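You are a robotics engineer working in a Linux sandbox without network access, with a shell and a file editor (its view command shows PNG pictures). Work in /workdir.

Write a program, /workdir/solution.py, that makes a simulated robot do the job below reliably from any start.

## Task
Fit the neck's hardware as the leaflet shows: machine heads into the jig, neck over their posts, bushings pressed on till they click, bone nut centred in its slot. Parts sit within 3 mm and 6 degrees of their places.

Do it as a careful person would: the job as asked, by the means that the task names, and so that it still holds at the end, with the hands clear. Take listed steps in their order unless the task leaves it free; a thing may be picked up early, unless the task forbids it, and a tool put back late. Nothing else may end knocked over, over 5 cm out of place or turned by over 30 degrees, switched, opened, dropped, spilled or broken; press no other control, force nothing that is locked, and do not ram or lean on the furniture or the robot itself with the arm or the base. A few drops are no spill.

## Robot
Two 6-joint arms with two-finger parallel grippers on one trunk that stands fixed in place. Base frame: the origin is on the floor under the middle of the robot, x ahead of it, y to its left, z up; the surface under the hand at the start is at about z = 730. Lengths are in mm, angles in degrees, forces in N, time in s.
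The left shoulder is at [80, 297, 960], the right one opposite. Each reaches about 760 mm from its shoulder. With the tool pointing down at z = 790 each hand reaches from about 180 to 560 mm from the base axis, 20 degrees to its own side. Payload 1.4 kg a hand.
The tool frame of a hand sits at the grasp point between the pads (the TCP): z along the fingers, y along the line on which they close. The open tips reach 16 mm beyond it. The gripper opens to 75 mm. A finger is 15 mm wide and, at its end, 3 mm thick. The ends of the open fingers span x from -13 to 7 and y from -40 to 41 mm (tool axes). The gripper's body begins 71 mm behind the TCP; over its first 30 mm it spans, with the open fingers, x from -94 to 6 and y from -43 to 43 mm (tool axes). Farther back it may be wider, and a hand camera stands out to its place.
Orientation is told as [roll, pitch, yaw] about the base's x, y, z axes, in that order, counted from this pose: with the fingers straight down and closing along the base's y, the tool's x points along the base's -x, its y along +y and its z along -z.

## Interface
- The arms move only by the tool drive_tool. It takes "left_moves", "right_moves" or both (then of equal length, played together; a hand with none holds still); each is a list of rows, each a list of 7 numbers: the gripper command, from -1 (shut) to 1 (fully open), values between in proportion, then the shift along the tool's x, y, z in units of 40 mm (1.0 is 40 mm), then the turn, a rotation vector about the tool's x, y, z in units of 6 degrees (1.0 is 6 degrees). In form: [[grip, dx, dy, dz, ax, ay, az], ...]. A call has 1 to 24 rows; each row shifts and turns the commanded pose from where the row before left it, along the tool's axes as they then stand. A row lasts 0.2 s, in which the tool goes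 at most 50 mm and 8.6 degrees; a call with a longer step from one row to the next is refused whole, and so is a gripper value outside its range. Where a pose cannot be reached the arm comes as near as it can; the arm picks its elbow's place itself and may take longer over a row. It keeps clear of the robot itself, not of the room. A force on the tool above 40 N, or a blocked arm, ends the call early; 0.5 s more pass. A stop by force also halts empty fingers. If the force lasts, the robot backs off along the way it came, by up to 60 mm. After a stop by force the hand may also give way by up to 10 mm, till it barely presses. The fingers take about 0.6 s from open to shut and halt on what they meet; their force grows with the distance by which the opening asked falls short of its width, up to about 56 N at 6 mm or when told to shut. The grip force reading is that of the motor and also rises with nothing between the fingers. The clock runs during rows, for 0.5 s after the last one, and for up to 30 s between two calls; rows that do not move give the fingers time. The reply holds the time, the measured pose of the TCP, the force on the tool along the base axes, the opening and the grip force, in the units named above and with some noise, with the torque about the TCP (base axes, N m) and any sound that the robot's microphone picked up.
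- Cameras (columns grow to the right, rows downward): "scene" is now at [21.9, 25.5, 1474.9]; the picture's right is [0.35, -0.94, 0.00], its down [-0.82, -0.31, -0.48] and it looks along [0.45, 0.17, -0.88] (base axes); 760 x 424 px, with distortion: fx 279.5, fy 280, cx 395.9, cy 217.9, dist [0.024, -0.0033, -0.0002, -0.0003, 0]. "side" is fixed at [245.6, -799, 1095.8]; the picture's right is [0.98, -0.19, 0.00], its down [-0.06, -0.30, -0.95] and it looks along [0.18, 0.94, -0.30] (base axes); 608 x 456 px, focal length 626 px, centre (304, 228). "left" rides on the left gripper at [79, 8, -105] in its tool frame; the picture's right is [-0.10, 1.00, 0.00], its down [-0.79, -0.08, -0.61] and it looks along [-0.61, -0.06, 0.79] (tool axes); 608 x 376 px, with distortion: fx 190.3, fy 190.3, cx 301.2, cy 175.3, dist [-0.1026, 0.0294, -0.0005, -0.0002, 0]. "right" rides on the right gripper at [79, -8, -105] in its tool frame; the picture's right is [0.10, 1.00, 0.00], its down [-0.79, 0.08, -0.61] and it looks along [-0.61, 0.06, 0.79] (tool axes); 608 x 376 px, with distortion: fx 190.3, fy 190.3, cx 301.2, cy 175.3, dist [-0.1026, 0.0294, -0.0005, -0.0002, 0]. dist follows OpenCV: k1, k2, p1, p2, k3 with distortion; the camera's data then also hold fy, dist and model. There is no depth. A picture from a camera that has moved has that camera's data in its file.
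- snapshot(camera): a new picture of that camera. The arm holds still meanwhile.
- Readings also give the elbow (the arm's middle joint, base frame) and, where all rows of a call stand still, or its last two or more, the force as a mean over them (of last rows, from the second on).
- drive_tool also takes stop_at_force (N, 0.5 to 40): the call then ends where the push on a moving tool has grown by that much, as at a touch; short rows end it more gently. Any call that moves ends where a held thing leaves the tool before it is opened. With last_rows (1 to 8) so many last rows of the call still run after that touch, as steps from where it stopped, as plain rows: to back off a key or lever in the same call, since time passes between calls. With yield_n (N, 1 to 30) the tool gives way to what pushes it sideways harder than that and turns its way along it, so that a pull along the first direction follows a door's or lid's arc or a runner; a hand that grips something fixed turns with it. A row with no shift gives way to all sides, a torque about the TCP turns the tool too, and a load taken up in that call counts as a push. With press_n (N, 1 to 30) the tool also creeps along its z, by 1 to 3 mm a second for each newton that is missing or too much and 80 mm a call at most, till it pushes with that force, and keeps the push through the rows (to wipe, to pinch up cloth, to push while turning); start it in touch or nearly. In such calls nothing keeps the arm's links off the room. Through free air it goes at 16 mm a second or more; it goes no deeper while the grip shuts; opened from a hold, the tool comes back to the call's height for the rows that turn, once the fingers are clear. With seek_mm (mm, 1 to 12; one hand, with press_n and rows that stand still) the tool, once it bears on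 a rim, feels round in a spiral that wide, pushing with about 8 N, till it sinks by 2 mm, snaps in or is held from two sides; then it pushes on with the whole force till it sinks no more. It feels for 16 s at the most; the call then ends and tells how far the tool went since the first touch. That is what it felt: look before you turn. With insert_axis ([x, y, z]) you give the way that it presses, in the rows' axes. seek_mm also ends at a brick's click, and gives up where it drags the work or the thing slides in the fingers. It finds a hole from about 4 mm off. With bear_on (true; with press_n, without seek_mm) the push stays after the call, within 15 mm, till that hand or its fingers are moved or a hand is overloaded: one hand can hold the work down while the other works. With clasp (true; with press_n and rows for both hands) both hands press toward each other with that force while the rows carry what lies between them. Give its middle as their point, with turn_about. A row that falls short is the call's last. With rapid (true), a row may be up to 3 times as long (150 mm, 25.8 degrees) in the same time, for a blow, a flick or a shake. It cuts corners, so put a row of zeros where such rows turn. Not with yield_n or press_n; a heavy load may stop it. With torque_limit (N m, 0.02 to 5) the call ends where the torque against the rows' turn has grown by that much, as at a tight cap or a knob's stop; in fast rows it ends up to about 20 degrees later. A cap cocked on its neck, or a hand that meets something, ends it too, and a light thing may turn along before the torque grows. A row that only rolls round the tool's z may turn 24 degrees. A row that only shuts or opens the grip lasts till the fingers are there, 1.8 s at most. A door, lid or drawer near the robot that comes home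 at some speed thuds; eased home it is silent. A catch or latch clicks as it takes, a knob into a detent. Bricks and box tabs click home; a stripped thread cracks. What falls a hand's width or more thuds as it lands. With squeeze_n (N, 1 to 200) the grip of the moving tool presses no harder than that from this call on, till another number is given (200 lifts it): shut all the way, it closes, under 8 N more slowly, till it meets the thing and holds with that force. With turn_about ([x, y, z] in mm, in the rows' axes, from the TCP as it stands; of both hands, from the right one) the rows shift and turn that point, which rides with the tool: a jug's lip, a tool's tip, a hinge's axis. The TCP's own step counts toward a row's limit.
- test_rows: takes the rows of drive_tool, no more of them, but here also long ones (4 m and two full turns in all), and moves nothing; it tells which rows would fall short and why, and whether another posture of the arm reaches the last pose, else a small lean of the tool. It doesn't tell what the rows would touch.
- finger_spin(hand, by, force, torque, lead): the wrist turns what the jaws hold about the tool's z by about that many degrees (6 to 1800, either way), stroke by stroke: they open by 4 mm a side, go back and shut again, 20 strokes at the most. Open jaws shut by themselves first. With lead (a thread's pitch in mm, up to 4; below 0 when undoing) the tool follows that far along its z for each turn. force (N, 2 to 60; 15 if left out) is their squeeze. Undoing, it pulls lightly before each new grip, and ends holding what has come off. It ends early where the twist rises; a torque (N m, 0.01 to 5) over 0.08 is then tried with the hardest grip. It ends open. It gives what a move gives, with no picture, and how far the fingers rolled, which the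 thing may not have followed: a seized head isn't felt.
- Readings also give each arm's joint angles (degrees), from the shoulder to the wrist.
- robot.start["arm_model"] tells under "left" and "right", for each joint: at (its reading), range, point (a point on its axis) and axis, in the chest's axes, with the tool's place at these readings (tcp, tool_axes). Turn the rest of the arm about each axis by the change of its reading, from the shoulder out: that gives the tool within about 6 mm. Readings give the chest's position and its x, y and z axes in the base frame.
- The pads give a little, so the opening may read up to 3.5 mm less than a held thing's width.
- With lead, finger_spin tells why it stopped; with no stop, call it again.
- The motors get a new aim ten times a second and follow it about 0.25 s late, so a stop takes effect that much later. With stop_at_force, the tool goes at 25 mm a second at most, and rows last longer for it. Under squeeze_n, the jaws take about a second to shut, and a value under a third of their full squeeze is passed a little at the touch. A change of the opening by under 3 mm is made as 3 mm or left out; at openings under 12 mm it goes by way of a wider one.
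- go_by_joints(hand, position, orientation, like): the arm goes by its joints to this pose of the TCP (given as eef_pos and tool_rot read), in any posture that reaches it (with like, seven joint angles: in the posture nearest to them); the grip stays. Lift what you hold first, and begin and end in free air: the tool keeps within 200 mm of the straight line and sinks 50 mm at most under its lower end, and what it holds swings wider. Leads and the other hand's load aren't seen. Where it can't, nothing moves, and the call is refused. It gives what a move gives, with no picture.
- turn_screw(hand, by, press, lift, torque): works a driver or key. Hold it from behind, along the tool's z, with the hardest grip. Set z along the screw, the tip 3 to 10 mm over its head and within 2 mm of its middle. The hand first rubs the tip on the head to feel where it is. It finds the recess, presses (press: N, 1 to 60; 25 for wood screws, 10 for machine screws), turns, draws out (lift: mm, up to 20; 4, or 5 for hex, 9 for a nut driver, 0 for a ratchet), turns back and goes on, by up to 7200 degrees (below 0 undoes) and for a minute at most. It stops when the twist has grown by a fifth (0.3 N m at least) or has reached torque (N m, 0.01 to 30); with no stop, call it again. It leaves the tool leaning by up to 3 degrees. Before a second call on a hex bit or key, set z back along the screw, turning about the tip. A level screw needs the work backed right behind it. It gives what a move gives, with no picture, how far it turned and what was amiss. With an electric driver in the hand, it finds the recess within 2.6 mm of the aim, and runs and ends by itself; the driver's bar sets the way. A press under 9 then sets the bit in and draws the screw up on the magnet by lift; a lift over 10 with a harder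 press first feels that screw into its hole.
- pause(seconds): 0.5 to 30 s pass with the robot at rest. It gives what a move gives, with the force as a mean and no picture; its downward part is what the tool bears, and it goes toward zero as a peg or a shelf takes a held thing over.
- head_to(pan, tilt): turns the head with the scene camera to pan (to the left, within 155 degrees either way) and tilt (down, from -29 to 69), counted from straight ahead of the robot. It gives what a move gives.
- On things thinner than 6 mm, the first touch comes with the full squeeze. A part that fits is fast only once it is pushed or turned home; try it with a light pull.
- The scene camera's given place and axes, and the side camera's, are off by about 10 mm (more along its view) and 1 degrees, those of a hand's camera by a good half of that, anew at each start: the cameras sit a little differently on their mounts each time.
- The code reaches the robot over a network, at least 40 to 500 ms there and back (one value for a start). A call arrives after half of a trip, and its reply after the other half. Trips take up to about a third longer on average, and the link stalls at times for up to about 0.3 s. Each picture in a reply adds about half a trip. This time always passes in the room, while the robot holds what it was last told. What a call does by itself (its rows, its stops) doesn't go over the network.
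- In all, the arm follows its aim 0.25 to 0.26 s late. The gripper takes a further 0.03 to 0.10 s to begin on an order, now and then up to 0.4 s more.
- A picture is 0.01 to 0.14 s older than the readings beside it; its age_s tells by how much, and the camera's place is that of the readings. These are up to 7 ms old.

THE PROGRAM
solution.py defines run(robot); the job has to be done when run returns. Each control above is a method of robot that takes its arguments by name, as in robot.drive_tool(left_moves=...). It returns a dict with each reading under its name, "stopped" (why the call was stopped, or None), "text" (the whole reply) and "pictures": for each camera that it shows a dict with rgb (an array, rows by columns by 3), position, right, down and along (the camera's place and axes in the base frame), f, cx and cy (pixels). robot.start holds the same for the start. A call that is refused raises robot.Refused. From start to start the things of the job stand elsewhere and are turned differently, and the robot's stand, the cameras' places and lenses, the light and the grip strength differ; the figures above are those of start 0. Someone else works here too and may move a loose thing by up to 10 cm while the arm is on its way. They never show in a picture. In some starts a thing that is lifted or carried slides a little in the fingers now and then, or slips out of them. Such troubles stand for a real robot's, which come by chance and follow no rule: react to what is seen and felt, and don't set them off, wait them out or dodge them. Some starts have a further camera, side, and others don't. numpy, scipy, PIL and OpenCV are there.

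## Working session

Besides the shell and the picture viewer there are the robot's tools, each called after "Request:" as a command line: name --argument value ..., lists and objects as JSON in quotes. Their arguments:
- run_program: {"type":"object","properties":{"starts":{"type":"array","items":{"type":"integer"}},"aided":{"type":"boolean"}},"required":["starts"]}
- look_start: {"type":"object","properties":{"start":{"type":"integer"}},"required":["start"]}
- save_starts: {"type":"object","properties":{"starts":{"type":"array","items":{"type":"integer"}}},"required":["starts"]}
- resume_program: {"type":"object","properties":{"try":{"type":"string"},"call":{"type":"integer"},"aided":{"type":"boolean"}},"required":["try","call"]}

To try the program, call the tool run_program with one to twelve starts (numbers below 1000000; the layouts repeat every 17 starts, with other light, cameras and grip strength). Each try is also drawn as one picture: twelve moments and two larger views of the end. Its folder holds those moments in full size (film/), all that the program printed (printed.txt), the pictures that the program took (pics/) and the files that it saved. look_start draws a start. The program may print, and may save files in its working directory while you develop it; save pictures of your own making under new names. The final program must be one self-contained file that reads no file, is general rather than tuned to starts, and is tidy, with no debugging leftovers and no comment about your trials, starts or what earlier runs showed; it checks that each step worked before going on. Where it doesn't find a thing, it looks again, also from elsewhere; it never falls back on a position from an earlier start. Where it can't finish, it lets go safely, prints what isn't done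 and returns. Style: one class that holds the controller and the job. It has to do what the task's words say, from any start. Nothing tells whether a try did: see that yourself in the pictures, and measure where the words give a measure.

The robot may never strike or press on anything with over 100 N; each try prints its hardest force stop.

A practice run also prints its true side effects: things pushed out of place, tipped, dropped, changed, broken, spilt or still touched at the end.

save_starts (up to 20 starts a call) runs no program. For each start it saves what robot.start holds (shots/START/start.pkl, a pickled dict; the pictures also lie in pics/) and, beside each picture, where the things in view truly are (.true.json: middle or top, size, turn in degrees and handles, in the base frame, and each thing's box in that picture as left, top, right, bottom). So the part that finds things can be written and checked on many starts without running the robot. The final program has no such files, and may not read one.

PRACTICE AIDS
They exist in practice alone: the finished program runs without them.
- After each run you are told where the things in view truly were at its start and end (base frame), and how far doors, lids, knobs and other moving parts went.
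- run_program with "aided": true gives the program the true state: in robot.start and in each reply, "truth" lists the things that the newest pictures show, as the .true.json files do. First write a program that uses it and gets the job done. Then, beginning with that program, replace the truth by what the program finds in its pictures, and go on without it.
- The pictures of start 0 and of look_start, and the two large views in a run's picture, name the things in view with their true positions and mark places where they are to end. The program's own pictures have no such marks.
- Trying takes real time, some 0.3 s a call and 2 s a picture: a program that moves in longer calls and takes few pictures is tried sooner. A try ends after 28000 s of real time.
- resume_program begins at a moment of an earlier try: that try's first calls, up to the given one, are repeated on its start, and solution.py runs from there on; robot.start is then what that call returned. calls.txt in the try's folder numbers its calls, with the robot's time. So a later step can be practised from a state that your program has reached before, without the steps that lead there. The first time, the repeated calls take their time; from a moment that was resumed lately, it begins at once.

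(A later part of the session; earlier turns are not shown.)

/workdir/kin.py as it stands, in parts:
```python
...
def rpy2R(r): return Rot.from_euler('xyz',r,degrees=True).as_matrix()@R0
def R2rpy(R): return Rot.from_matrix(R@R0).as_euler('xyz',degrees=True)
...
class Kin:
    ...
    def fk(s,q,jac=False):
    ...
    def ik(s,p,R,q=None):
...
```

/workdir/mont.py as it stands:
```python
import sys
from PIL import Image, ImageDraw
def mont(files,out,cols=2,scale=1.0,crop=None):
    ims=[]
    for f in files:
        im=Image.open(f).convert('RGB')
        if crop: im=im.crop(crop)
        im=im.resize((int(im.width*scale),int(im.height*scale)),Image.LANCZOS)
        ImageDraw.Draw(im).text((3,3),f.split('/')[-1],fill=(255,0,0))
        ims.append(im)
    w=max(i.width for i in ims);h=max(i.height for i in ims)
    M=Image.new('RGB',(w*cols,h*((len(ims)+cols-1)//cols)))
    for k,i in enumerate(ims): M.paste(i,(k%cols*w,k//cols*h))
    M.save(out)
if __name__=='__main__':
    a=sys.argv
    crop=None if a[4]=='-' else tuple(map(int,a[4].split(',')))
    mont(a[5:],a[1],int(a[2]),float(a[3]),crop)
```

Request:
run_program --starts '[0,5]'

```text
start 0: the program ran to its end; ended at 149 s after 130 calls; force stops 0; side effects: none; picture: runs/004_start0/film.png
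truly, at the start (base frame, mm): maple guitar neck middle [276.0, 147.0, 765.0], turned -90.0 degrees; treble machine head middle [370.0, 77.0, 757.0], turned -86.0 degrees; treble machine head middle [370.0, 26.0, 757.0], turned -95.0 degrees; treble machine head middle [302.0, -215.0, 757.0], turned -4.0 degrees; bass machine head middle [370.0, -80.0, 757.0], turned -86.0 degrees; bass machine head middle [363.0, -249.0, 750.0], turned 171.0 degrees; bass machine head middle [370.0, -187.0, 757.0], turned -88.0 degrees; bone string nut middle [373.0, 270.0, 752.0], turned -90.0 degrees; brass bushing middle [352.0, 212.0, 752.0], turned 90.0 degrees; brass bushing middle [352.0, 172.0, 752.0], turned 90.0 degrees; brass bushing middle [352.0, 132.0, 752.0], turned 90.0 degrees; brass bushing middle [394.0, 212.0, 752.0], turned 90.0 degrees; brass bushing middle [394.0, 172.0, 752.0], turned 90.0 degrees; brass bushing middle [394.0, 132.0, 752.0], turned 90.0 degrees; green job board middle [394.0, 150.0, 741.0], turned -90.0 degrees; headstock jig middle [490.0, 156.0, 758.0], turned -90.0 degrees
truly, at the end (base frame, mm): maple guitar neck middle [276.0, 147.0, 765.0], turned -90.0 degrees; treble machine head middle [370.0, 77.0, 757.0], turned -86.0 degrees; treble machine head middle [370.0, 26.0, 757.0], turned -95.0 degrees; treble machine head middle [302.0, -215.0, 757.0], turned -4.0 degrees; bass machine head middle [370.0, -80.0, 757.0], turned -86.0 degrees; bass machine head middle [363.0, -249.0, 750.0], turned 171.0 degrees; bass machine head middle [370.0, -187.0, 757.0], turned -88.0 degrees; bone string nut middle [373.0, 270.0, 752.0], turned -90.0 degrees; brass bushing middle [352.0, 212.0, 752.0], turned 90.0 degrees; brass bushing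 middle [352.0, 172.0, 752.0], turned 90.0 degrees; brass bushing middle [352.0, 132.0, 752.0], turned 90.0 degrees; brass bushing middle [394.0, 212.0, 752.0], turned 90.0 degrees; brass bushing middle [394.0, 172.0, 752.0], turned 90.0 degrees; brass bushing middle [394.0, 132.0, 752.0], turned 90.0 degrees; green job board middle [394.0, 150.0, 741.0], turned -90.0 degrees; white power plug middle [532.0, -364.0, 736.0], turned 91.0 degrees
1. ] F [0.0, 1.2, -0.1] w 75.0 0.1 None []
right t 121.6 cmd [ 438.3 -161.   879.8] [ -2.1 -21.3  23.5] err [ 0.  -4.1  4. ] [-0.2 -1.2 -1.4] F [-2.1, -1.1, -0.3] w 75.0 0.0 None []
right t 122.7 cmd [ 456.7 -117.4  840. ] [  6.7 -15.7  29.9] err [ 4.  -8.1  1.6] [-1.  -1.6 -2.1] F [-3.1, -1.1, -1.6] w 75.0 0.0 None []
right t 124.2 cmd [377.9 -91.1 843.1] [  1.8 -27.5  20.9] err [-2.2 -1.5 -5.9] [-0.5  1.8  1.4] F [2.1, 1.4, 0.7] w 75.0 0.1 None []
right t 126.2 cmd [ 456.9 -138.9  855.4] [ -6.9 -16.1  -2.8] err [-3.2  3.   4.2] [ 0.9 -0.4  1.4] F [-3.1, -1.0, -0.4] w 75.0 0.0 None []
right t 127.5 cmd [446.6 -91.4 883.8] [  5.7 -29.8  -8.4] err [-3.3 -3.  -5.9] [-1.3  2.4  1.1] F [2.3, 1.7, 0.9] w 75.0 0.0 None []
right t 129.4 cmd [ 447.6 -202.5  861.1] [ -7.1 -26.  -28.9] err [-3.4  3.4  2.3] [ 0.9 -0.3  1.3] F [-3.4, -1.1, -0.4] w 75.0 0.0 None []
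right t 131.0 cmd [ 455.2 -194.2  852.3] [  6.8 -15.9 -28.1] err [ 1.  -0.3  9.3] [-0.5 -0.8 -0.7] F [-1.0, 0.7, 0.3] w 75.0 0.1 None []
right t 132.7 cmd [ 379.8 -130.6  863.9] [ -4.2 -11.3   6.8] err [ 4.4  6.2 -6.7] [ 1.4  0.2 -1.6] F [1.4, 1.9, 0.4] w 75.0 0.1 None []
right t 134.4 cmd [ 424.3 -135.6  871.5] [ -3.  -22.  -17.4] err [-10.8   0.7  -7.4] [-0.3  2.6  1.8] F [-1.1, -0.4, -0.4] w 75.0 0.0 None []
right t 136.1 cmd [382.3 -78.9 872. ] [ -0.2 -25.5 -14.7] err [-1.7  0.6 -6.6] [-0.6  1.8  0.9] F [3.4, 0.7, -0.2] w 75.0 0.0 None []
right t 137.3 cmd [ 367.  -160.5  850.6] [  3.1 -22.4 -19.2] err [-2.7 -3.7 -5.6] [-1.9  1.7 -1.4] F [1.4, 0.9, 0.3] w 75.0 0.1 None []
right t 139.4 cmd [ 363.  -219.2  869. ] [ -0.7 -19.3  23.8] err [ 1.9 -0.2 -5.6] [-0.6  0.4 -1.3] F [0.9, 1.0, -1.3] w 75.0 0.1 None []
right t 141.3 cmd [ 478.8 -195.3  868.2] [ -3.8 -29.6  15.5] err [-8.4 -1.7  1. ] [0.1 0.8 1. ] F [-2.7, -0.9, 0.2] w 75.0 0.1 None []
right t 142.6 cmd [ 398.4 -168.6  864.4] [  5.3 -17.4  22.4] err [10.6 -3.8 -4.4] [-1.1 -0.9 -1.9] F [2.2, 0.6, -0.1] w 75.0 0.0 None []
right t 144.6 cmd [ 392.8 -102.3  844.3] [  7.2 -16.3 -17.1] err [-2.8 -1.9  3. ] [0.5 0.3 1. ] F [-2.0, -1.6, -0.4] w 75.0 0.1 None []
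right t 146.3 cmd [ 473.7 -113.1  847.7] [ -4.6 -19.6 -28.5] err [-3.7  4.3  5.2] [ 1.2 -0.3  1.4] F [-3.7, -1.9, -0.8] w 75.0 0.1 None []
right t 148.2 cmd [ 384.9 -162.1  853.7] [ -0.6 -24.4   5.2] err [-2.9 -1.2 -5.1] [-1.5  1.5 -2.1] F [1.1, 0.7, -0.2] w 75.0 0.1 None []
right t 149.3 cmd [ 420. -150.  860.] [  0. -15.   0.] err [3.7 0.2 4.5] [-0.3 -2.4  1. ] F [-2.8, -1.5, 0.4] w 75.0 0.2 None []

start 5: the program ran to its end; ended at 184 s after 130 calls; force stops 0; side effects: none; picture: runs/004_start5/film.png
truly, at the start (base frame, mm): maple guitar neck middle [326.0, 97.0, 765.0], turned -90.0 degrees; treble machine head middle [420.0, 27.0, 757.0], turned -86.0 degrees; treble machine head middle [420.0, -24.0, 757.0], turned -95.0 degrees; treble machine head middle [420.0, -79.0, 757.0], turned -88.0 degrees; bass machine head middle [420.0, -130.0, 757.0], turned -86.0 degrees; bass machine head middle [420.0, -185.0, 757.0], turned -95.0 degrees; bass machine head middle [416.0, -267.0, 757.0], turned 98.0 degrees; bone string nut middle [423.0, 220.0, 752.0], turned -90.0 degrees; brass bushing middle [402.0, 162.0, 752.0], turned 90.0 degrees; brass bushing middle [402.0, 122.0, 752.0], turned 90.0 degrees; brass bushing middle [402.0, 82.0, 752.0], turned 90.0 degrees; brass bushing middle [444.0, 162.0, 752.0], turned 90.0 degrees; brass bushing middle [444.0, 122.0, 752.0], turned 90.0 degrees; brass bushing middle [444.0, 82.0, 752.0], turned 90.0 degrees; green job board middle [444.0, 100.0, 741.0], turned -90.0 degrees; headstock jig middle [540.0, 106.0, 758.0], turned -90.0 degrees
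truly, at the end (base frame, mm): maple guitar neck middle [326.0, 97.0, 765.0], turned -90.0 degrees; treble machine head middle [420.0, 27.0, 757.0], turned -86.0 degrees; treble machine head middle [420.0, -24.0, 757.0], turned -95.0 degrees; treble machine head middle [450.0, -85.0, 757.0], turned -81.0 degrees; bass machine head middle [420.0, -130.0, 757.0], turned -86.0 degrees; bass machine head middle [420.0, -185.0, 757.0], turned -95.0 degrees; bass machine head middle [416.0, -267.0, 757.0], turned 98.0 degrees; bone string nut middle [423.0, 220.0, 752.0], turned -90.0 degrees; brass bushing middle [402.0, 162.0, 752.0], turned 90.0 degrees; brass bushing middle [402.0, 122.0, 752.0], turned 90.0 degrees; brass bushing middle [402.0, 82.0, 752.0], turned 90.0 degrees; brass bushing middle [444.0, 162.0, 752.0], turned 90.0 degrees; brass bushing middle [444.0, 122.0, 752.0], turned 90.0 degrees; brass bushing middle [444.0, 82.0, 752.0], turned 90.0 degrees; green job board middle [444.0, 100.0, 741.0], turned -90.0 degrees; headstock jig middle [540.0, 106.0, 758.0], turned -90.0 degrees
 0.9 -0.7] F [2.4, 1.1, 0.4] w 75.0 0.0 None []
right t 151.8 cmd [ 438.3 -161.   879.8] [ -2.1 -21.3  23.5] err [-0.2 -2.8  1. ] [ 0.  -0.8 -1.5] F [-2.7, -1.1, 0.3] w 75.0 0.0 None []
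right t 153.2 cmd [ 456.7 -117.4  840. ] [  6.7 -15.7  29.9] err [ 1.7 -8.4  0.8] [-0.6 -1.7 -2. ] F [-3.0, -0.8, -0.4] w 75.0 0.2 None []
right t 154.9 cmd [377.9 -91.1 843.1] [  1.8 -27.5  20.9] err [-1.6 -0.4 -4.4] [-0.5  1.7  1.2] F [1.8, 1.4, -0.2] w 75.0 0.0 None []
right t 157.3 cmd [ 456.9 -138.9  855.4] [ -6.9 -16.1  -2.8] err [-0.9  2.1  3.7] [ 0.7 -0.7  0.9] F [-2.3, -1.3, -0.4] w 75.0 0.0 None []
right t 158.8 cmd [446.6 -91.4 883.8] [  5.7 -29.8  -8.4] err [-3.7 -4.3 -6.4] [-1.5  2.4  1.1] F [1.4, 1.6, 0.3] w 75.0 0.1 None []
right t 161.0 cmd [ 447.6 -202.5  861.1] [ -7.1 -26.  -28.9] err [-4.7  2.4  2.5] [ 0.8 -0.2  1.2] F [-2.3, -1.4, -0.2] w 75.0 0.0 None []
right t 162.9 cmd [ 455.2 -194.2  852.3] [  6.8 -15.9 -28.1] err [0.3 0.4 8.9] [-0.4 -0.9 -0.4] F [-0.6, 0.4, 1.3] w 75.0 0.0 None []
right t 164.9 cmd [ 379.8 -130.6  863.9] [ -4.2 -11.3   6.8] err [ 5.5  5.8 -4.9] [ 1.6 -0.2 -1.4] F [2.3, 2.6, 0.6] w 75.0 0.1 None []
right t 166.8 cmd [ 424.3 -135.6  871.5] [ -3.  -22.  -17.4] err [-12.2  -1.2  -8.1] [-0.4  2.5  1.6] F [-2.4, -0.4, -0.5] w 75.0 0.1 None []
right t 168.8 cmd [382.3 -78.9 872. ] [ -0.2 -25.5 -14.7] err [-1.1  0.3 -9.4] [-0.9  1.9  0.6] F [1.4, 1.8, -1.1] w 75.0 0.2 None []
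right t 170.3 cmd [ 367.  -160.5  850.6] [  3.1 -22.4 -19.2] err [-2.  -4.9 -2.7] [-1.7  1.5 -1.2] F [1.0, 0.8, 0.1] w 75.0 0.1 None []
right t 172.7 cmd [ 363.  -219.2  869. ] [ -0.7 -19.3  23.8] err [ 4.6  1.7 -3.3] [-0.3 -0.3 -1. ] F [0.5, 0.9, 0.1] w 75.0 0.0 None []
right t 174.8 cmd [ 478.8 -195.3  868.2] [ -3.8 -29.6  15.5] err [-7.8 -1.3 -0.8] [-0.  1.  1.] F [-2.6, -0.4, 0.4] w 75.0 0.1 None []
right t 176.4 cmd [ 398.4 -168.6  864.4] [  5.3 -17.4  22.4] err [ 8.7 -1.5 -4. ] [-0.6 -1.2 -1.5] F [3.2, 0.4, -0.7] w 75.0 0.0 None []
right t 178.8 cmd [ 392.8 -102.3  844.3] [  7.2 -16.3 -17.1] err [-5.5 -4.7  1. ] [0.1 0.8 0.5] F [-1.9, -1.5, 0.4] w 75.0 0.1 None []
right t 180.8 cmd [ 473.7 -113.1  847.7] [ -4.6 -19.6 -28.5] err [-3.   5.1  5.5] [ 1.2 -0.5  1.2] F [-3.4, -1.3, 0.4] w 75.0 0.0 None []
right t 182.9 cmd [ 384.9 -162.1  853.7] [ -0.6 -24.4   5.2] err [-3.9  0.5 -2.9] [-1.   1.5 -1.9] F [1.7, 1.2, -0.4] w 75.0 0.0 None []
right t 184.3 cmd [ 420. -150.  860.] [  0. -15.   0.] err [9.8 5.8 3.7] [ 0.3 -3.7  1.1] F [-1.4, -1.3, -0.4] w 75.0 0.1 None []
```

```bash
cd /workdir; cat > t2.py <<'E'
from kin import *
import pickle,sys
np.set_printoptions(suppress=True,linewidth=200,precision=2,formatter={'float':lambda x:'%6.2f'%x})
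st=pickle.load(open('shots/0/start.pkl','rb')); K=Kin(st,'right')
q=None;qp=None
for i,(cmd,L) in enumerate(pickle.load(open('runs/004_start0/rec.pkl','rb'))):
    qc,e=K.ik(*cmd,q); q=qc
    qm,e=K.ik(np.array(L['right_eef_pos']),rpy2R(L['right_tool_rot']),qc)
    if i<40 or 55<=i<70 or i>100: print(i,np.array(L['right_eef_pos'])-[420,-150,860],'dqc',np.degrees(qc-(qp if qp is not None else qc)),'e',np.degrees(qm-qc))
    qp=qc
E
python3 t2.py; grep -m6 "^right" runs/004_start0/printed.txt
```

```text
0 [ -4.50   3.90   9.60] dqc [  0.00   0.00   0.00   0.00   0.00   0.00] e [  0.29  -0.92  -0.99   2.41  -0.86   1.21]
1 [  0.80   5.30   9.50] dqc [  0.00   0.00   0.00   0.00   0.00   0.00] e [  0.29  -0.91  -0.87   0.94  -0.70   0.78]
2 [  0.70   5.20   9.40] dqc [  0.00   0.00   0.00   0.00   0.00   0.00] e [  0.27  -0.86  -0.94   1.04  -0.74   0.76]
3 [  0.70   5.10   9.30] dqc [  0.00   0.00   0.00   0.00   0.00   0.00] e [  0.25  -0.86  -0.91   1.02  -0.75   0.75]
4 [  0.20   4.40   8.60] dqc [ -0.06   0.19  -0.28   0.09  -0.01  -0.06] e [  0.26  -1.03  -0.49   0.91  -0.69   0.77]
5 [  0.10   4.20   7.00] dqc [ -0.06   0.19  -0.28   0.09  -0.01  -0.05] e [  0.30  -0.95  -0.25   0.80  -0.69   0.74]
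6 [ -0.20   4.30   6.50] dqc [ -0.06   0.19  -0.28   0.09  -0.01  -0.05] e [  0.37  -1.07   0.05   0.72  -0.71   0.81]
7 [ -0.50   3.80   4.40] dqc [ -0.06   0.19  -0.28   0.09  -0.01  -0.05] e [  0.40  -0.89   0.27   0.67  -0.66   0.78]
8 [ -0.90   3.50   2.00] dqc [ -0.11   0.37  -0.57   0.18  -0.03  -0.11] e [  0.52  -0.88   0.82   0.47  -0.59   0.84]
9 [  1.50   4.20   3.20] dqc [ -0.11   0.38  -0.57   0.18  -0.03  -0.11] e [  0.56  -1.15   0.95   0.25  -0.65   0.84]
10 [  4.80   4.60   3.30] dqc [ -0.11   0.38  -0.57   0.19  -0.03  -0.11] e [  0.59  -1.11   0.91  -0.01  -0.53   0.84]
11 [  4.90   4.60   3.40] dqc [  0.05  -0.19   0.29  -0.09   0.01   0.05] e [  0.53  -0.91   0.58   0.10  -0.57   0.68]
12 [  5.00   4.50   3.40] dqc [  0.05  -0.19   0.29  -0.09   0.01   0.05] e [  0.46  -0.71   0.28   0.21  -0.56   0.71]
13 [  5.10   4.60   3.50] dqc [  0.05  -0.19   0.29  -0.09   0.01   0.05] e [  0.41  -0.51  -0.06   0.33  -0.57   0.66]
14 [  5.10   4.60   3.50] dqc [  0.05  -0.19   0.28  -0.09   0.01   0.05] e [  0.36  -0.32  -0.35   0.42  -0.58   0.61]
15 [  5.00   4.70   3.60] dqc [  0.11  -0.37   0.57  -0.18   0.03   0.11] e [  0.26   0.04  -0.91   0.62  -0.60   0.52]
16 [  4.50   4.50   3.20] dqc [  0.11  -0.37   0.56  -0.18   0.03   0.11] e [  0.14   0.41  -1.38   0.79  -0.70   0.31]
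17 [  1.00   3.70   1.00] dqc [  0.11  -0.37   0.56  -0.18   0.03   0.11] e [  0.11   0.68  -1.29   0.96  -0.73   0.24]
18 [ -2.50   2.50  -2.00] dqc [  0.11  -0.37   0.55  -0.17   0.03   0.11] e [  0.06   1.02  -1.11   1.00  -0.68   0.15]
19 [ -4.20   2.20  -3.70] dqc [  0.11  -0.37   0.55  -0.17   0.03   0.11] e [ -0.01   1.46  -1.36   1.12  -0.74   0.01]
20 [ -3.80   1.40  -3.80] dqc [ -0.23   0.74  -1.10   0.34  -0.05  -0.22] e [  0.09   0.73  -0.26   0.76  -0.69   0.20]
21 [ -4.00   1.90  -3.80] dqc [  0.14   0.08  -0.12   0.05   0.03   0.13] e [  0.03   0.66  -0.14   0.71  -0.71   0.15]
22 [ -4.10   2.60  -3.90] dqc [  0.14   0.08  -0.12   0.06   0.03   0.13] e [ -0.00   0.62  -0.06   0.66  -0.74   0.02]
23 [ -4.10   2.80  -3.80] dqc [  0.14   0.08  -0.12   0.06   0.03   0.13] e [ -0.09   0.47   0.15   0.50  -0.72  -0.08]
24 [ -4.20   3.10  -3.80] dqc [  0.13   0.08  -0.13   0.06   0.03   0.13] e [ -0.18   0.39   0.27   0.45  -0.75  -0.17]
25 [ -4.30   3.10  -3.70] dqc [  0.27   0.17  -0.25   0.11   0.06   0.26] e [ -0.41   0.23   0.48   0.41  -0.71  -0.38]
26 [ -4.80   4.70  -3.70] dqc [  0.27   0.17  -0.26   0.12   0.06   0.26] e [ -0.43   0.10   0.69   0.30  -0.78  -0.69]
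27 [ -4.40   6.80  -3.10] dqc [  0.27   0.17  -0.26   0.12   0.06   0.26] e [ -0.44  -0.06   0.79   0.13  -0.81  -0.73]
28 [ -4.30   6.70  -3.00] dqc [ -0.13  -0.09   0.13  -0.06  -0.03  -0.13] e [ -0.32   0.03   0.64   0.21  -0.78  -0.61]
29 [ -4.10   6.50  -3.00] dqc [ -0.13  -0.09   0.13  -0.06  -0.03  -0.13] e [ -0.21   0.05   0.60   0.15  -0.69  -0.42]
30 [ -4.00   6.50  -2.90] dqc [ -0.13  -0.08   0.13  -0.06  -0.03  -0.13] e [ -0.08   0.15   0.43   0.24  -0.66  -0.29]
31 [ -3.60   5.90  -2.80] dqc [ -0.13  -0.08   0.13  -0.06  -0.03  -0.13] e [ -0.06   0.25   0.25   0.33  -0.63  -0.17]
32 [ -3.20   5.10  -2.60] dqc [ -0.27  -0.17   0.25  -0.11  -0.06  -0.26] e [  0.08   0.41  -0.04   0.48  -0.57   0.07]
33 [ -3.00   4.70  -2.60] dqc [ -0.27  -0.16   0.25  -0.11  -0.06  -0.26] e [  0.29   0.58  -0.30   0.59  -0.52   0.27]
34 [ -3.10   4.50  -2.50] dqc [ -0.27  -0.16   0.25  -0.11  -0.06  -0.26] e [  0.54   0.70  -0.50   0.70  -0.46   0.51]
35 [ -2.10   2.20  -2.60] dqc [ -0.27  -0.16   0.24  -0.11  -0.07  -0.27] e [  0.46   0.79  -0.61   0.65  -0.37   0.72]
36 [ -1.20   0.50  -2.50] dqc [ -0.27  -0.16   0.24  -0.11  -0.07  -0.27] e [  0.47   0.90  -0.79   0.63  -0.30   0.81]
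37 [ -1.30   1.40  -2.60] dqc [  0.55   0.32  -0.48   0.22   0.13   0.53] e [  0.05   0.64  -0.37   0.43  -0.43   0.31]
38 [ -1.30   1.30  -2.50] dqc [  0.00  -0.08  -0.12   0.20   0.00   0.00] e [  0.03   0.70  -0.25   0.24  -0.43   0.29]
39 [ -1.30   1.20  -2.50] dqc [ -0.00  -0.08  -0.13   0.20  -0.00  -0.00] e [  0.02   0.77  -0.11   0.03  -0.43   0.28]
55 [  0.90   1.60  -1.70] dqc [ -0.40  -0.31   0.51  -0.60  -1.03  -0.42] e [  0.30   0.90  -0.99   0.70   0.46   0.63]
56 [ -1.00   1.20  -4.30] dqc [ -0.40  -0.30   0.50  -0.59  -1.03  -0.41] e [  0.58   1.16  -0.80   0.79   1.07   0.95]
57 [ -1.40   0.60  -6.30] dqc [ -0.40  -0.28   0.48  -0.58  -1.04  -0.41] e [  0.53   1.37  -0.65   0.64   1.12   1.01]
58 [ -0.80   0.30  -7.10] dqc [ -0.40  -0.27   0.47  -0.57  -1.04  -0.40] e [  0.49   1.61  -0.84   0.68   1.13   0.78]
59 [ -0.80   0.50  -7.10] dqc [  0.40   0.27  -0.47   0.57   1.04   0.40] e [  0.11   1.36  -0.39   0.11   0.07   0.30]
60 [ -1.30   1.50  -7.10] dqc [  0.40   0.28  -0.48   0.58   1.04   0.41] e [ -0.05   1.12   0.02  -0.36  -0.77  -0.06]
61 [ -1.20  -0.20  -7.30] dqc [  0.40   0.30  -0.50   0.59   1.03   0.41] e [ -0.39   0.85   0.49  -0.79  -1.10  -0.41]
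62 [ -1.80  -2.50  -7.30] dqc [  0.40   0.31  -0.51   0.60   1.03   0.42] e [ -0.65   0.47   1.06  -1.12  -1.15  -0.78]
63 [ -4.40  -2.00  -7.50] dqc [  0.39   0.33  -0.52   0.61   1.02   0.42] e [ -0.42   0.20   1.49  -1.08  -1.14  -0.84]
64 [ -3.50  -2.70  -5.00] dqc [  0.39   0.34  -0.53   0.62   1.01   0.43] e [ -0.61  -0.13   1.38  -0.91  -1.23  -0.77]
65 [ -3.30  -3.60  -4.70] dqc [ -0.78  -0.67   1.05  -1.23  -2.03  -0.86] e [  0.03   0.49   0.34   0.37   0.82   0.15]
66 [ -3.40  -3.30  -4.70] dqc [ -0.17   0.78  -1.23   1.37  -0.41  -0.08] e [  0.15  -0.27   1.54  -0.97   1.00   0.18]
67 [ -1.90  -1.90   0.60] dqc [ -0.17   0.79  -1.24   1.37  -0.41  -0.08] e [  0.31  -1.00   1.40  -0.90   1.14   0.26]
68 [  0.10  -0.40   3.10] dqc [ -0.16   0.80  -1.25   1.37  -0.40  -0.08] e [  0.39  -1.09   0.94  -0.80   1.12   0.30]
69 [ -0.80   0.40   3.30] dqc [ -0.16   0.81  -1.26   1.37  -0.40  -0.09] e [  0.50  -1.26   1.14  -0.88   1.02   0.32]
101 [-25.40 -61.30 -13.80] dqc [-10.22 -30.10  51.24 -38.97 -19.61 -44.49] e [  0.38   1.34  -0.81   0.91   1.09   1.14]
102 [  6.50 -39.60   3.80] dqc [  3.57  13.03 -22.01  18.48   0.99  -9.80] e [ -0.40  -1.19   1.11  -0.64  -0.22   0.75]
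103 [-19.30  27.70 -13.90] dqc [ 10.14  -1.13   6.92  -5.85  11.03  51.24] e [ -0.37   0.07  -1.33   1.13  -1.00  -1.72]
104 [  9.90 -74.70  19.40] dqc [-15.19   4.24 -15.76  19.82  -0.80 -17.28] e [  0.16  -0.98   0.72  -0.52  -0.14   1.00]
105 [ 24.40  67.50  -9.00] dqc [ 15.56  11.81 -11.35  -6.62  -8.06  -3.51] e [ -0.21  -1.21   1.08   0.70   0.85   0.67]
106 [-32.60  66.20  -6.70] dqc [  2.82 -11.93  16.31  -2.73   0.57  18.74] e [ -0.50   1.20  -1.02   1.31   0.27  -2.39]
107 [ 36.80 -17.90  23.40] dqc [-15.02   8.58 -18.71  13.03  -7.18 -37.11] e [  0.06  -1.44   1.30  -0.83   0.74   0.96]
108 [ 27.10   0.40  17.90] dqc [  3.09  -9.26  14.25 -13.99   3.01   7.39] e [ -0.27   1.35  -1.03   0.85  -0.91  -0.72]
109 [-55.20 -29.90   4.60] dqc [  2.56 -12.00  18.89   0.38   8.06  13.37] e [ -0.43   1.50  -1.12   0.18  -1.48  -1.69]
110 [-43.90 -32.40   1.60] dqc [ -3.51   0.37   1.05  -5.72  -9.13 -16.67] e [  0.34   0.99  -0.92   1.04   0.98   1.05]
111 [ 18.30 -15.10  23.80] dqc [  0.86   9.64 -16.41   3.88  -0.83 -12.72] e [ -0.24  -1.36   1.18  -0.84   0.97   0.83]
112 [ 40.70  24.50 -18.40] dqc [  1.22  15.54 -15.16   6.28  -9.93  -5.17] e [ -0.58  -1.14   1.52  -1.61   1.87   1.08]
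113 [-44.30  57.40 -22.80] dqc [ 11.64 -20.81  33.37 -25.16  12.87  19.04] e [ -0.44   1.28  -0.71   1.08  -1.37  -1.41]
114 [ 33.70  14.10  -0.40] dqc [ -9.13  20.05 -36.00  32.08   9.36  15.64] e [  0.29  -1.49   1.43  -0.90  -0.89  -0.94]
115 [ 23.30  55.60  17.90] dqc [  5.58 -13.63  17.26 -19.87  -0.12   6.76] e [ -0.28   1.39  -1.39   2.39  -0.69  -1.28]
116 [ 24.20 -49.10   3.40] dqc [-10.65   4.21  -2.81  13.65  10.72  13.63] e [  0.29  -1.36   1.43  -1.00  -0.98  -0.93]
117 [ 36.20 -44.50   1.60] dqc [ -6.43  -0.05   1.77  -5.89 -18.92  -7.94] e [  0.25  -1.20  -0.42   0.98   0.95   0.74]
118 [-35.80  25.60  -2.80] dqc [ 15.89  -2.76   0.64   9.72   2.99 -17.55] e [ -0.14   1.55  -0.71  -1.15  -1.02   1.62]
119 [ -6.50  15.10   4.10] dqc [ -1.72   1.09  -2.96  -3.12   9.37  21.19] e [  0.38   0.49   0.77   0.84  -1.25  -1.24]
120 [-39.40  71.70   5.40] dqc [ 10.85  -4.18   6.43  -4.23   2.63   6.94] e [ -0.07   1.59  -0.97   0.89  -0.81  -0.79]
121 [-55.70 -14.20 -15.00] dqc [-12.10  -9.79  18.40 -11.13  -6.71  -7.62] e [  0.22   1.75  -1.16   2.08   1.41   1.33]
122 [-55.10 -69.40   3.40] dqc [-11.15  -5.24   1.25   3.23 -15.63 -50.87] e [  0.22   1.36  -0.21  -0.68   0.99   1.32]
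123 [ 50.40 -47.00   9.20] dqc [  0.55  16.27 -18.04  -8.66   5.96   8.36] e [ -0.16  -1.31   1.34   0.71  -0.85  -0.84]
124 [-11.00 -22.40   0.00] dqc [  3.23  -4.08   3.79  12.81 -10.16  -3.48] e [ -0.44   1.58  -1.08  -1.15   1.67   0.99]
125 [-30.00  45.80 -12.70] dqc [ 10.25   4.62  -1.39  -2.74  12.82  47.56] e [ -0.39  -0.92   0.62   0.19  -1.00  -1.15]
126 [ 50.00  41.20  -7.10] dqc [ -2.22  20.14 -33.97  22.79  12.26  10.69] e [  0.33  -1.66   1.62  -1.06  -1.11  -0.96]
127 [-38.00 -13.30 -11.40] dqc [ -1.92 -30.55  46.79 -31.64 -10.16 -36.74] e [  0.54   1.59  -1.18   1.98   1.65   2.23]
128 [  3.70   0.20   4.50] dqc [ -2.18  13.47 -21.86  17.50  -2.82   3.94] e [  0.33  -1.43   1.25  -2.04   0.96  -0.98]
right t 1.7 cmd [ 420. -150.  860.] [  0. -15.   0.] err [-4.5  3.9  9.6] [ 0.9  0.8 -0.7] F [0.3, 0.5, 0.8] w 75.0 0.0 None []
right t 2.6 cmd [ 420. -150.  860.] [  0. -15.   0.] err [0.8 5.3 9.5] [ 1.2 -0.5 -0.3] F [-0.2, -0.4, 1.3] w 75.0 0.1 None []
right t 3.5 cmd [ 420. -150.  860.] [  0. -15.   0.] err [0.7 5.2 9.4] [ 1.2 -0.4 -0.3] F [0.2, 0.4, 1.5] w 75.0 0.1 None []
right t 4.4 cmd [ 420. -150.  860.] [  0. -15.   0.] err [0.7 5.1 9.3] [ 1.2 -0.4 -0.3] F [0.0, -0.7, 0.2] w 75.0 0.0 None []
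right t 10.0 cmd [ 420. -150.  860.] [  0. -15.   0.] err [0.2 4.5 8.7] [ 1.1 -0.3 -0.3] F [-0.6, -0.4, 0.2] w 75.0 0.0 None []
right t 10.9 cmd [ 421. -150.  860.] [  0. -15.   0.] err [-0.8  4.4  8.6] [ 1.1 -0.3 -0.3] F [-1.2, 0.1, 0.2] w 75.0 0.0 None []
```

```bash
cd /workdir; cat > t3.py <<'E'
from kin import *
import pickle,sys
np.set_printoptions(suppress=True,linewidth=200,precision=2,formatter={'float':lambda x:'%6.2f'%x})
for s in (0,5):
  st=pickle.load(open(f'shots/{s}/start.pkl','rb')); K=Kin(st,'right')
  q=None;E=[];T=[]
  for i,(cmd,L) in enumerate(pickle.load(open(f'runs/004_start{s}/rec.pkl','rb'))):
    qc,e=K.ik(*cmd,q); q=qc
    qm,e=K.ik(np.array(L['right_eef_pos']),rpy2R(L['right_tool_rot']),qc)
    J=K.fk(qm,True)[2]; J[:3]/=1000
    T.append(J.T@np.r_[L['right_contact_force'],L['right_wrist_torque']]);E.append(qm-qc)
  E=np.array(E);T=np.array(T)
  for j in range(6):
    A=np.c_[E[:90,j],np.ones(90)]; c=np.linalg.lstsq(A,T[:90,j],rcond=None)[0]; print(s,j,c,np.std(T[:90,j]-A@c),np.std(T[:90,j]),'range',np.degrees(np.percentile(E[:,j],[5,95])))
E
python3 t3.py
```

```text
0 0 [  6.26   0.04] 0.2022436228855158 0.20440585489419696 range [ -0.44   0.53]
0 1 [ -8.60   0.15] 0.3325702479814003 0.3531925787545195 range [ -1.36   1.61]
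0 2 [ 39.51   0.02] 0.3931402580915849 0.6628470653175265 range [ -1.17   1.39]
0 3 [-17.70   0.09] 0.36778341355371424 0.4207742989716395 range [ -1.10   1.31]
0 4 [  2.06  -0.02] 0.08915705900244249 0.09141059300439831 range [ -1.14   1.14]
0 5 [  3.04  -0.00] 0.040386643961744066 0.04999073328722002 range [ -1.30   1.16]
5 0 [ 16.21   0.01] 0.20616321934008328 0.2191076695256465 range [ -0.55   0.41]
5 1 [ -6.47   0.11] 0.3137448821771726 0.32684751031683473 range [ -1.36   1.52]
5 2 [ 37.82  -0.04] 0.34149805611253986 0.631720743903834 range [ -1.13   1.63]
5 3 [-18.84   0.05] 0.3308806375896929 0.41573536158593044 range [ -1.46   1.37]
5 4 [ -1.24  -0.02] 0.09268758764568202 0.09319571797430065 range [ -1.04   0.97]
5 5 [  3.42  -0.00] 0.04037388213672045 0.05040298349126669 range [ -1.25   1.09]
```

```bash
cd /workdir; cat > base.py <<'E'
import pickle,time
from kin import *
np.set_printoptions(suppress=True,linewidth=200,precision=2)
LOG=open('log.txt','w')
def P(*a): print(*a,file=LOG,flush=True)
CAMP={'left':np.array([79,8,-105.]),'right':np.array([79,-8,-105.])}
class B:
    def __init__(s,robot):
        s.r=robot; s.last=robot.start; s.log=[]; s.rec=[]
        s.K={h:Kin(robot.start,h) for h in('left','right')}
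        s.cmd={h:s.pose(h) for h in('left','right')}
        s.grip={'left':1.,'right':1.}
    def pose(s,h): return np.array(s.last[h+'_eef_pos'],float),rpy2R(s.last[h+'_tool_rot'])
    def q(s,h):
        return s.K[h].ik(*s.pose(h),np.radians(np.array(s.last[h+'_joint angles'])[[0,1,3,4,5,6]]))[0]
    def ok(s,h,p,R):
        q,e=s.K[h].ik(np.array(p,float),R); K=s.K[h]
        return e<0.1 and min((q-K.rng[:,0]).min(),(K.rng[:,1]-q).min())>np.radians(2)
    def rows(s,h,p,R,step=35.,ang=7.,grip=None):
        p0,Rr=s.cmd[h]; p=np.array(p,float)
        rv=Rot.from_matrix(Rr.T@R).as_rotvec(degrees=True)
        n=int(max(1,np.ceil(np.linalg.norm(p-p0)/step),np.ceil(np.linalg.norm(rv)/ang)))
        out=[];Rc=Rr
        if grip is not None: s.grip[h]=grip
        for i in range(n):
            out.append([s.grip[h],*(Rc.T@(p-p0)/n/40),*(rv/n/6)])
            Rc=Rc@Rot.from_rotvec(rv/n,degrees=True).as_matrix()
        s.cmd[h]=(p,R)
        return [[float(x) for x in r] for r in out]
    def go(s,h,p,rpy,grip=None,step=35.,ang=7.,still=1,**kw):
        R=rpy2R(rpy) if np.shape(rpy)==(3,) else rpy
        if not s.ok(h,p,R): P('unreachable',h,p,R2rpy(R)); return None
        rows=s.rows(h,p,R,step,ang,grip)+[[s.grip[h],0,0,0,0,0,0]]*still
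        while rows:
            s.last=s.r.drive_tool(**{h+'_moves':rows[:24]},**kw); rows=rows[24:]
        s.show(h)
        return s.last
    def show(s,h):
        L=s.last; p,R=s.pose(h); s.rec.append((h,s.cmd[h],dict(L,pictures=None)))
        P(h,'t',L['time_s'],'cmd',s.cmd[h][0].round(1),R2rpy(s.cmd[h][1]).round(1),'err',(p-s.cmd[h][0]).round(1),Rot.from_matrix(R@s.cmd[h][1].T).as_rotvec(degrees=True).round(1),'F',L[h+'_contact_force'],'w',L[h+'_gripper_width'],L[h+'_grasp_force'],L['stopped'],[l for l in L['text'].split('\n') if not l.startswith(('left_','right_','time_s','chest','head pan','left joints','right joints'))])
    def snap(s,c,tag=''):
        r=s.r.snapshot(camera=c); s.log.append((tag,c,dict(s.last,pictures=None),r)); return r
    def save(s): pickle.dump(s.log,open('log.pkl','wb')); pickle.dump(s.rec,open('rec.pkl','wb'))
    def look(s,h,tgt,rpy,ang,z,tag=''):
        """target seen at ang degrees from tool z (toward -x), TCP at height z"""
        R=rpy2R(rpy); d=R@[-np.sin(np.radians(ang)),0,np.cos(np.radians(ang))]
        cz=z+(R@CAMP[h])[2]; c=np.array(tgt)-d*(tgt[2]-cz)/d[2]; p=c-R@CAMP[h]
        if s.go(h,p,R) is not None: s.snap(h,tag)
E
cat > mk.sh <<'E'
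(cat kin.py; grep -v '^from kin' base.py; cat $1) > solution.py
E
cat > e3.py <<'E'
def run(robot):
    b=B(robot)
    b.go('left',[330,380,930],[0,-10,0])
    J=[490,-104,757]
    for rpy,a,z in [([0,-15,0],15,860),([0,-15,0],15,815),([0,-30,0],8,815),([0,-38,0],5,815),([0,-15,50],15,815),([0,-25,60],8,815),([0,-25,-30],8,815),([0,-10,90],15,815)]:
        b.look('right',J,rpy,a,z,'jig')
    for T in ([370,-187,757],[370,-80,757],[302,-215,757]):
      for rpy,a,z in [([0,0,0],5,815),([0,-25,0],5,815),([0,-35,0],20,815),([0,-30,70],5,815),([0,-30,-50],5,815)]:
        b.look('right',T,rpy,a,z,'head')
    for T in ([276,-110,770],[276,-25,775]):
      for rpy,a,z in [([0,0,0],10,830),([0,-25,0],5,825),([0,-30,70],10,825),([0,0,80],15,825)]:
        b.look('right',T,rpy,a,z,'stock')
    b.look('right',[276,-110,760],[0,-35,85],25,825,'stock')
    b.go('right',[350,-250,930],[0,-10,0])
    b.snap('scene')
    for T,tag in (([373,172,757],'bush'),([373,270,757],'nut'),([490,440,765],'cradle'),([276,430,770],'heel'),([276,200,770],'neck')):
      for rpy,a,z in [([0,-5,0],10,820),([0,-35,0],10,820),([0,-30,-70],10,820)]:
        b.look('left',T,rpy,a,z,tag)
    b.go('left',[400,250,900],[0,-10,0]); b.snap('left','wide')
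    for g in (0.5,0,-0.5,-1):
        b.go('left',[400,250,900],[0,-10,0],grip=g,still=4); b.snap('left','grip')
    for p,o in (([350,250,900],[0,-10,0]),([355,250,900],[0,-10,0]),([420,200,850],[0,-20,30])):
        b.last=robot.go_by_joints(hand='left',position=p,orientation=o); b.cmd['left']=(np.array(p,float),rpy2R(o)); b.show('left')
        b.go('left',p,o);b.go('left',p,o)
    b.save()
E
sh mk.sh e3.py
```

```text
(no output)
```

Request:
run_program --starts '[0]' --aided true

```text
start 0: the program ran to its end; ended at 159 s after 116 calls; force stops 0; side effects: none; picture: runs/005_start0/film.png
truly, at the start (base frame, mm): maple guitar neck middle [276.0, 147.0, 765.0], turned -90.0 degrees; treble machine head middle [370.0, 77.0, 757.0], turned -86.0 degrees; treble machine head middle [370.0, 26.0, 757.0], turned -95.0 degrees; treble machine head middle [302.0, -215.0, 757.0], turned -4.0 degrees; bass machine head middle [370.0, -80.0, 757.0], turned -86.0 degrees; bass machine head middle [363.0, -249.0, 750.0], turned 171.0 degrees; bass machine head middle [370.0, -187.0, 757.0], turned -88.0 degrees; bone string nut middle [373.0, 270.0, 752.0], turned -90.0 degrees; brass bushing middle [352.0, 212.0, 752.0], turned 90.0 degrees; brass bushing middle [352.0, 172.0, 752.0], turned 90.0 degrees; brass bushing middle [352.0, 132.0, 752.0], turned 90.0 degrees; brass bushing middle [394.0, 212.0, 752.0], turned 90.0 degrees; brass bushing middle [394.0, 172.0, 752.0], turned 90.0 degrees; brass bushing middle [394.0, 132.0, 752.0], turned 90.0 degrees; green job board middle [394.0, 150.0, 741.0], turned -90.0 degrees; headstock jig middle [490.0, 156.0, 758.0], turned -90.0 degrees
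truly, at the end (base frame, mm): maple guitar neck middle [276.0, 147.0, 765.0], turned -90.0 degrees; treble machine head middle [370.0, 77.0, 757.0], turned -86.0 degrees; treble machine head middle [370.0, 26.0, 757.0], turned -95.0 degrees; treble machine head middle [302.0, -215.0, 757.0], turned -4.0 degrees; bass machine head middle [363.0, -13.0, 757.0], turned -57.0 degrees; bass machine head middle [363.0, -249.0, 750.0], turned 171.0 degrees; bass machine head middle [370.0, -187.0, 757.0], turned -88.0 degrees; bone string nut middle [373.0, 270.0, 752.0], turned -90.0 degrees; brass bushing middle [352.0, 212.0, 752.0], turned 90.0 degrees; brass bushing middle [352.0, 172.0, 752.0], turned 90.0 degrees; brass bushing middle [352.0, 132.0, 752.0], turned 90.0 degrees; brass bushing middle [394.0, 212.0, 752.0], turned 90.0 degrees; brass bushing middle [394.0, 172.0, 752.0], turned 90.0 degrees; brass bushing middle [394.0, 132.0, 752.0], turned 90.0 degrees; green job board middle [394.0, 150.0, 741.0], turned -90.0 degrees; headstock jig middle [490.0, 156.0, 758.0], turned -90.0 degrees
```

```bash
cd /workdir; grep unreach runs/005_start0/log.txt; tail -9 runs/005_start0/log.txt; ls runs/005_start0/pics/*.png | wc -l
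```

```text
left t 150.5 cmd [350. 250. 900.] [  0. -10.   0.] err [0.  0.9 0.2] [-0.4  1.4 -0.5] F [1.6, 0.9, 2.2] w 0.0 43.6 None []
left t 151.6 cmd [350. 250. 900.] [  0. -10.   0.] err [ 1.1  0.5 -0.2] [-0.4  1.1 -0.4] F [2.7, -0.1, 1.1] w 0.0 43.5 None []
left t 152.6 cmd [350. 250. 900.] [  0. -10.   0.] err [ 1.   0.5 -0.2] [-0.4  1.1 -0.4] F [2.4, 0.0, 0.8] w 0.0 43.7 None []
left t 153.5 cmd [355. 250. 900.] [  0. -10.   0.] err [-4.   0.5 -0.5] [-0.4  1.1 -0.4] F [-0.5, 0.8, 0.5] w 0.0 43.4 None []
left t 154.6 cmd [355. 250. 900.] [  0. -10.   0.] err [-3.9  0.5 -0.5] [-0.4  1.1 -0.4] F [-0.8, 0.1, -0.2] w 0.0 42.4 None []
left t 155.6 cmd [355. 250. 900.] [  0. -10.   0.] err [-3.8  0.4 -0.5] [-0.4  1.1 -0.4] F [-0.4, -0.6, -0.7] w 0.0 43.1 None []
left t 156.7 cmd [420. 200. 850.] [  0. -20.  30.] err [-18.    2.2  -3.6] [-0.2  3.7 -4.3] F [-1.7, 1.0, -0.7] w 0.0 43.1 None []
left t 157.8 cmd [420. 200. 850.] [  0. -20.  30.] err [-10.1   1.8  -2.1] [-0.2  1.6 -0.7] F [-2.2, 1.0, -0.7] w 0.0 43.5 None []
left t 158.9 cmd [420. 200. 850.] [  0. -20.  30.] err [-9.9  1.8 -2. ] [-0.2  1.5 -0.7] F [-2.9, 0.8, -0.8] w 0.0 43.2 None []
57
```

```bash
cd /workdir; cat > dump.py <<'E'
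import pickle,sys,os
from PIL import Image
d=sys.argv[1]; os.makedirs(d+'/im',exist_ok=True)
for i,(tag,c,L,r) in enumerate(pickle.load(open(d+'/log.pkl','rb'))):
    Image.fromarray(r['pictures'][c]['rgb']).save(f'{d}/im/{i:03d}_{tag}.png')
E
python3 dump.py runs/005_start0; P=runs/005_start0/im; ls $P | tr '\n' ' '; python3 mont.py v/a.png 2 2.0 100,0,500,220 $P/00[0-7]*.png
```

```text
000_jig.png 001_jig.png 002_jig.png 003_jig.png 004_jig.png 005_jig.png 006_jig.png 007_jig.png 008_head.png 009_head.png 010_head.png 011_head.png 012_head.png 013_head.png 014_head.png 015_head.png 016_head.png 017_head.png 018_head.png 019_head.png 020_head.png 021_head.png 022_head.png 023_stock.png 024_stock.png 025_stock.png 026_stock.png 027_stock.png 028_stock.png 029_stock.png 030_stock.png 031_stock.png 032_.png 033_bush.png 034_bush.png 035_bush.png 036_nut.png 037_nut.png 038_nut.png 039_cradle.png 040_cradle.png 041_cradle.png 042_heel.png 043_heel.png 044_heel.png 045_neck.png 046_neck.png 047_neck.png 048_wide.png 049_grip.png 050_grip.png 051_grip.png 052_grip.png 
```

View /workdir/v/a.png

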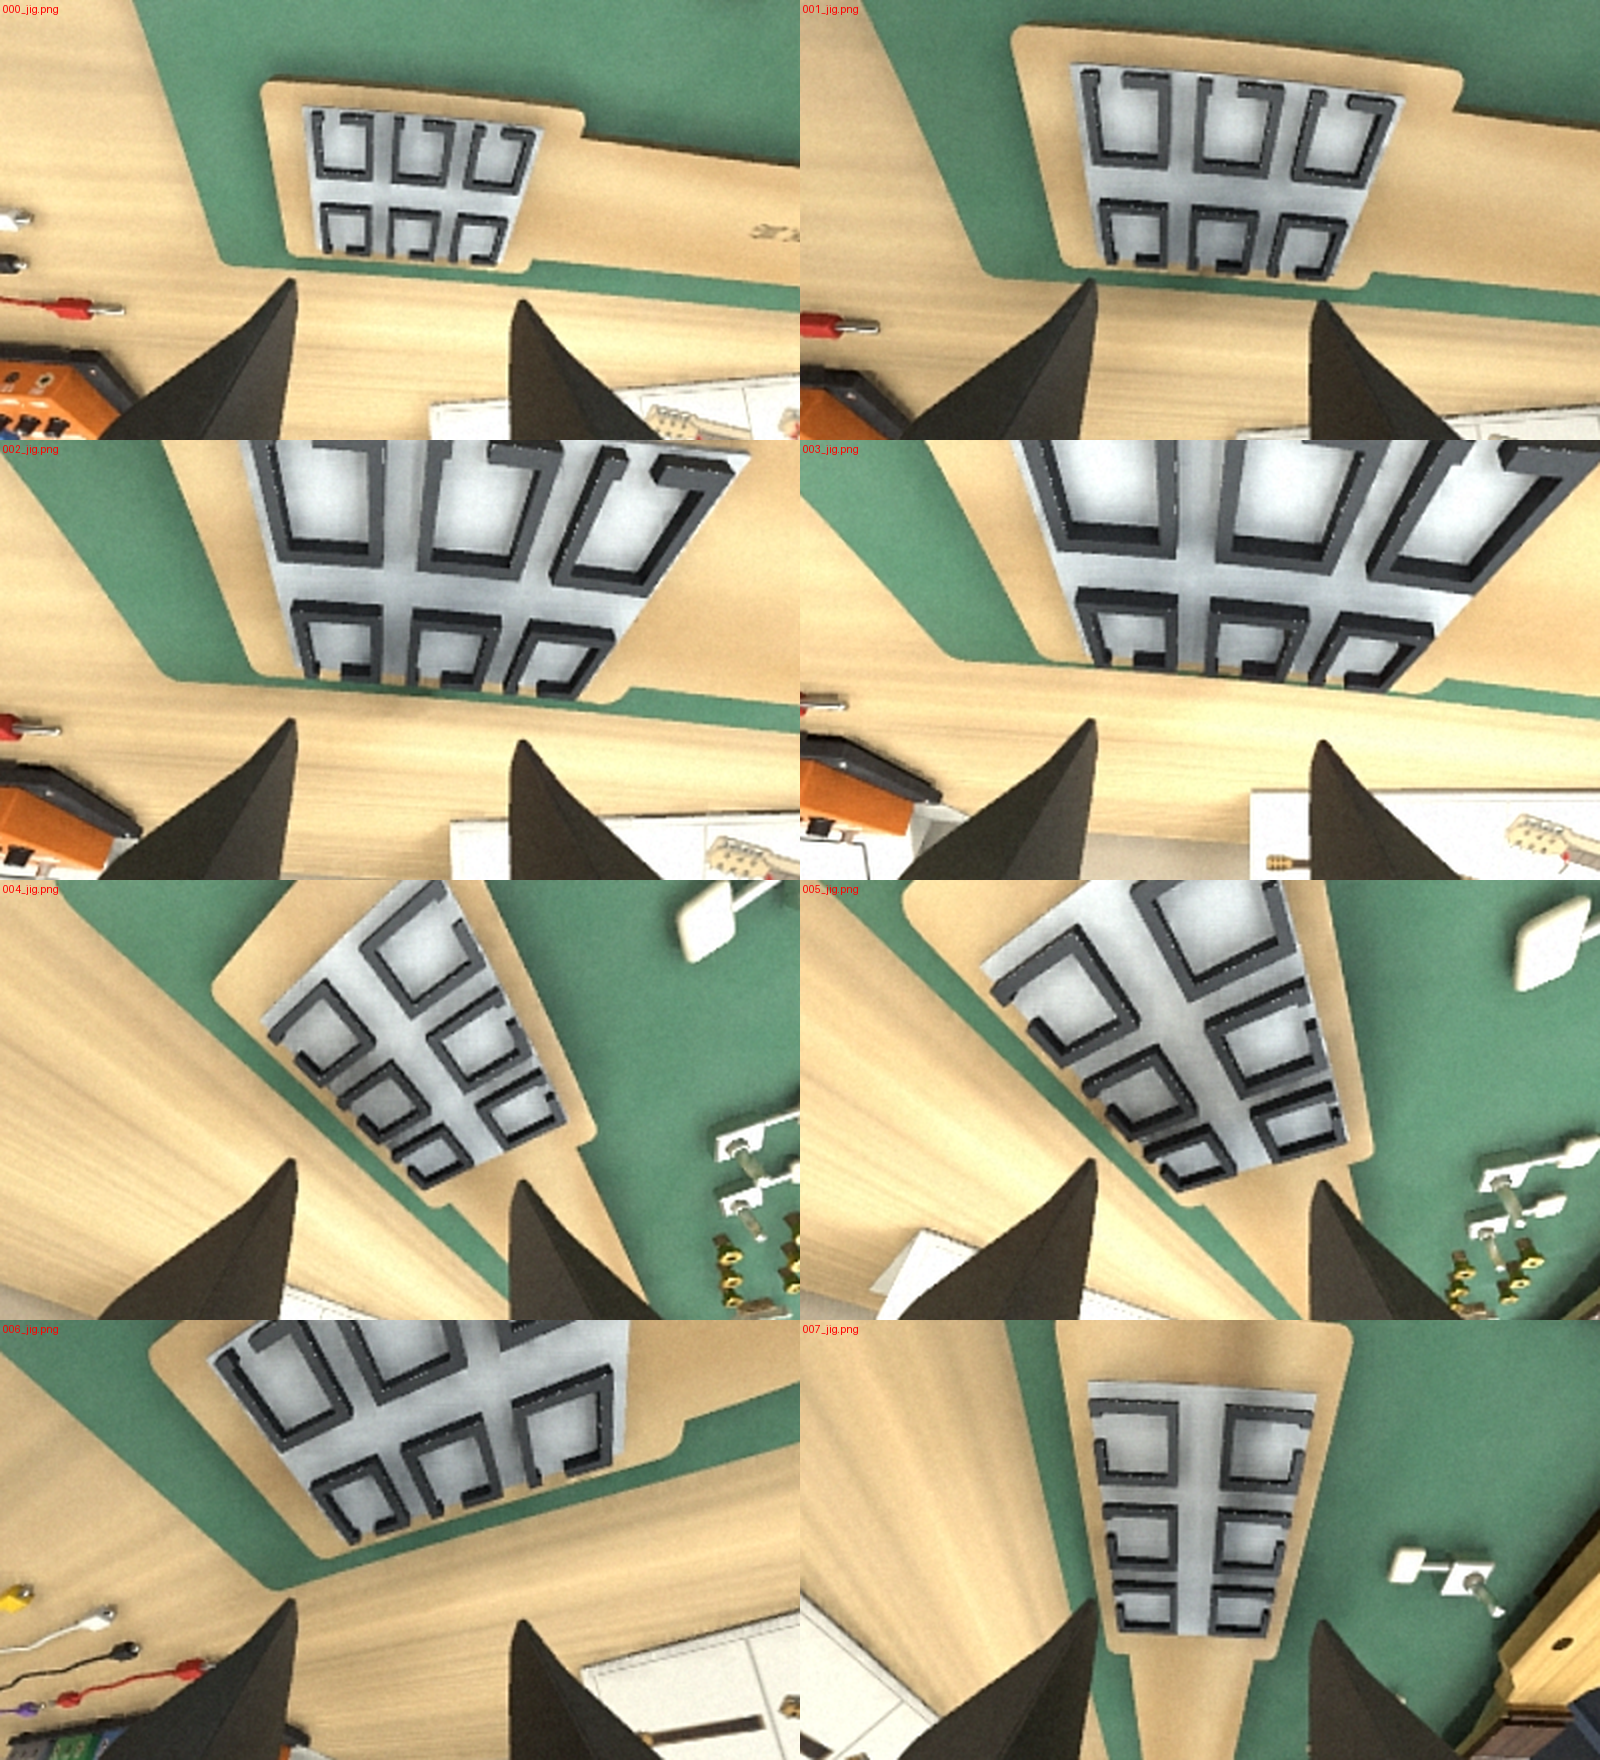

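```bash
cd /workdir; P=runs/005_start0/im; python3 mont.py v/a.png 3 2.6 200,0,400,130 $P/00[89]*.png $P/01[0-9]*.png; python3 mont.py v/b.png 2 1.8 80,0,520,200 $P/02[3-9]*.png $P/031*
```

```text
(no output)
```

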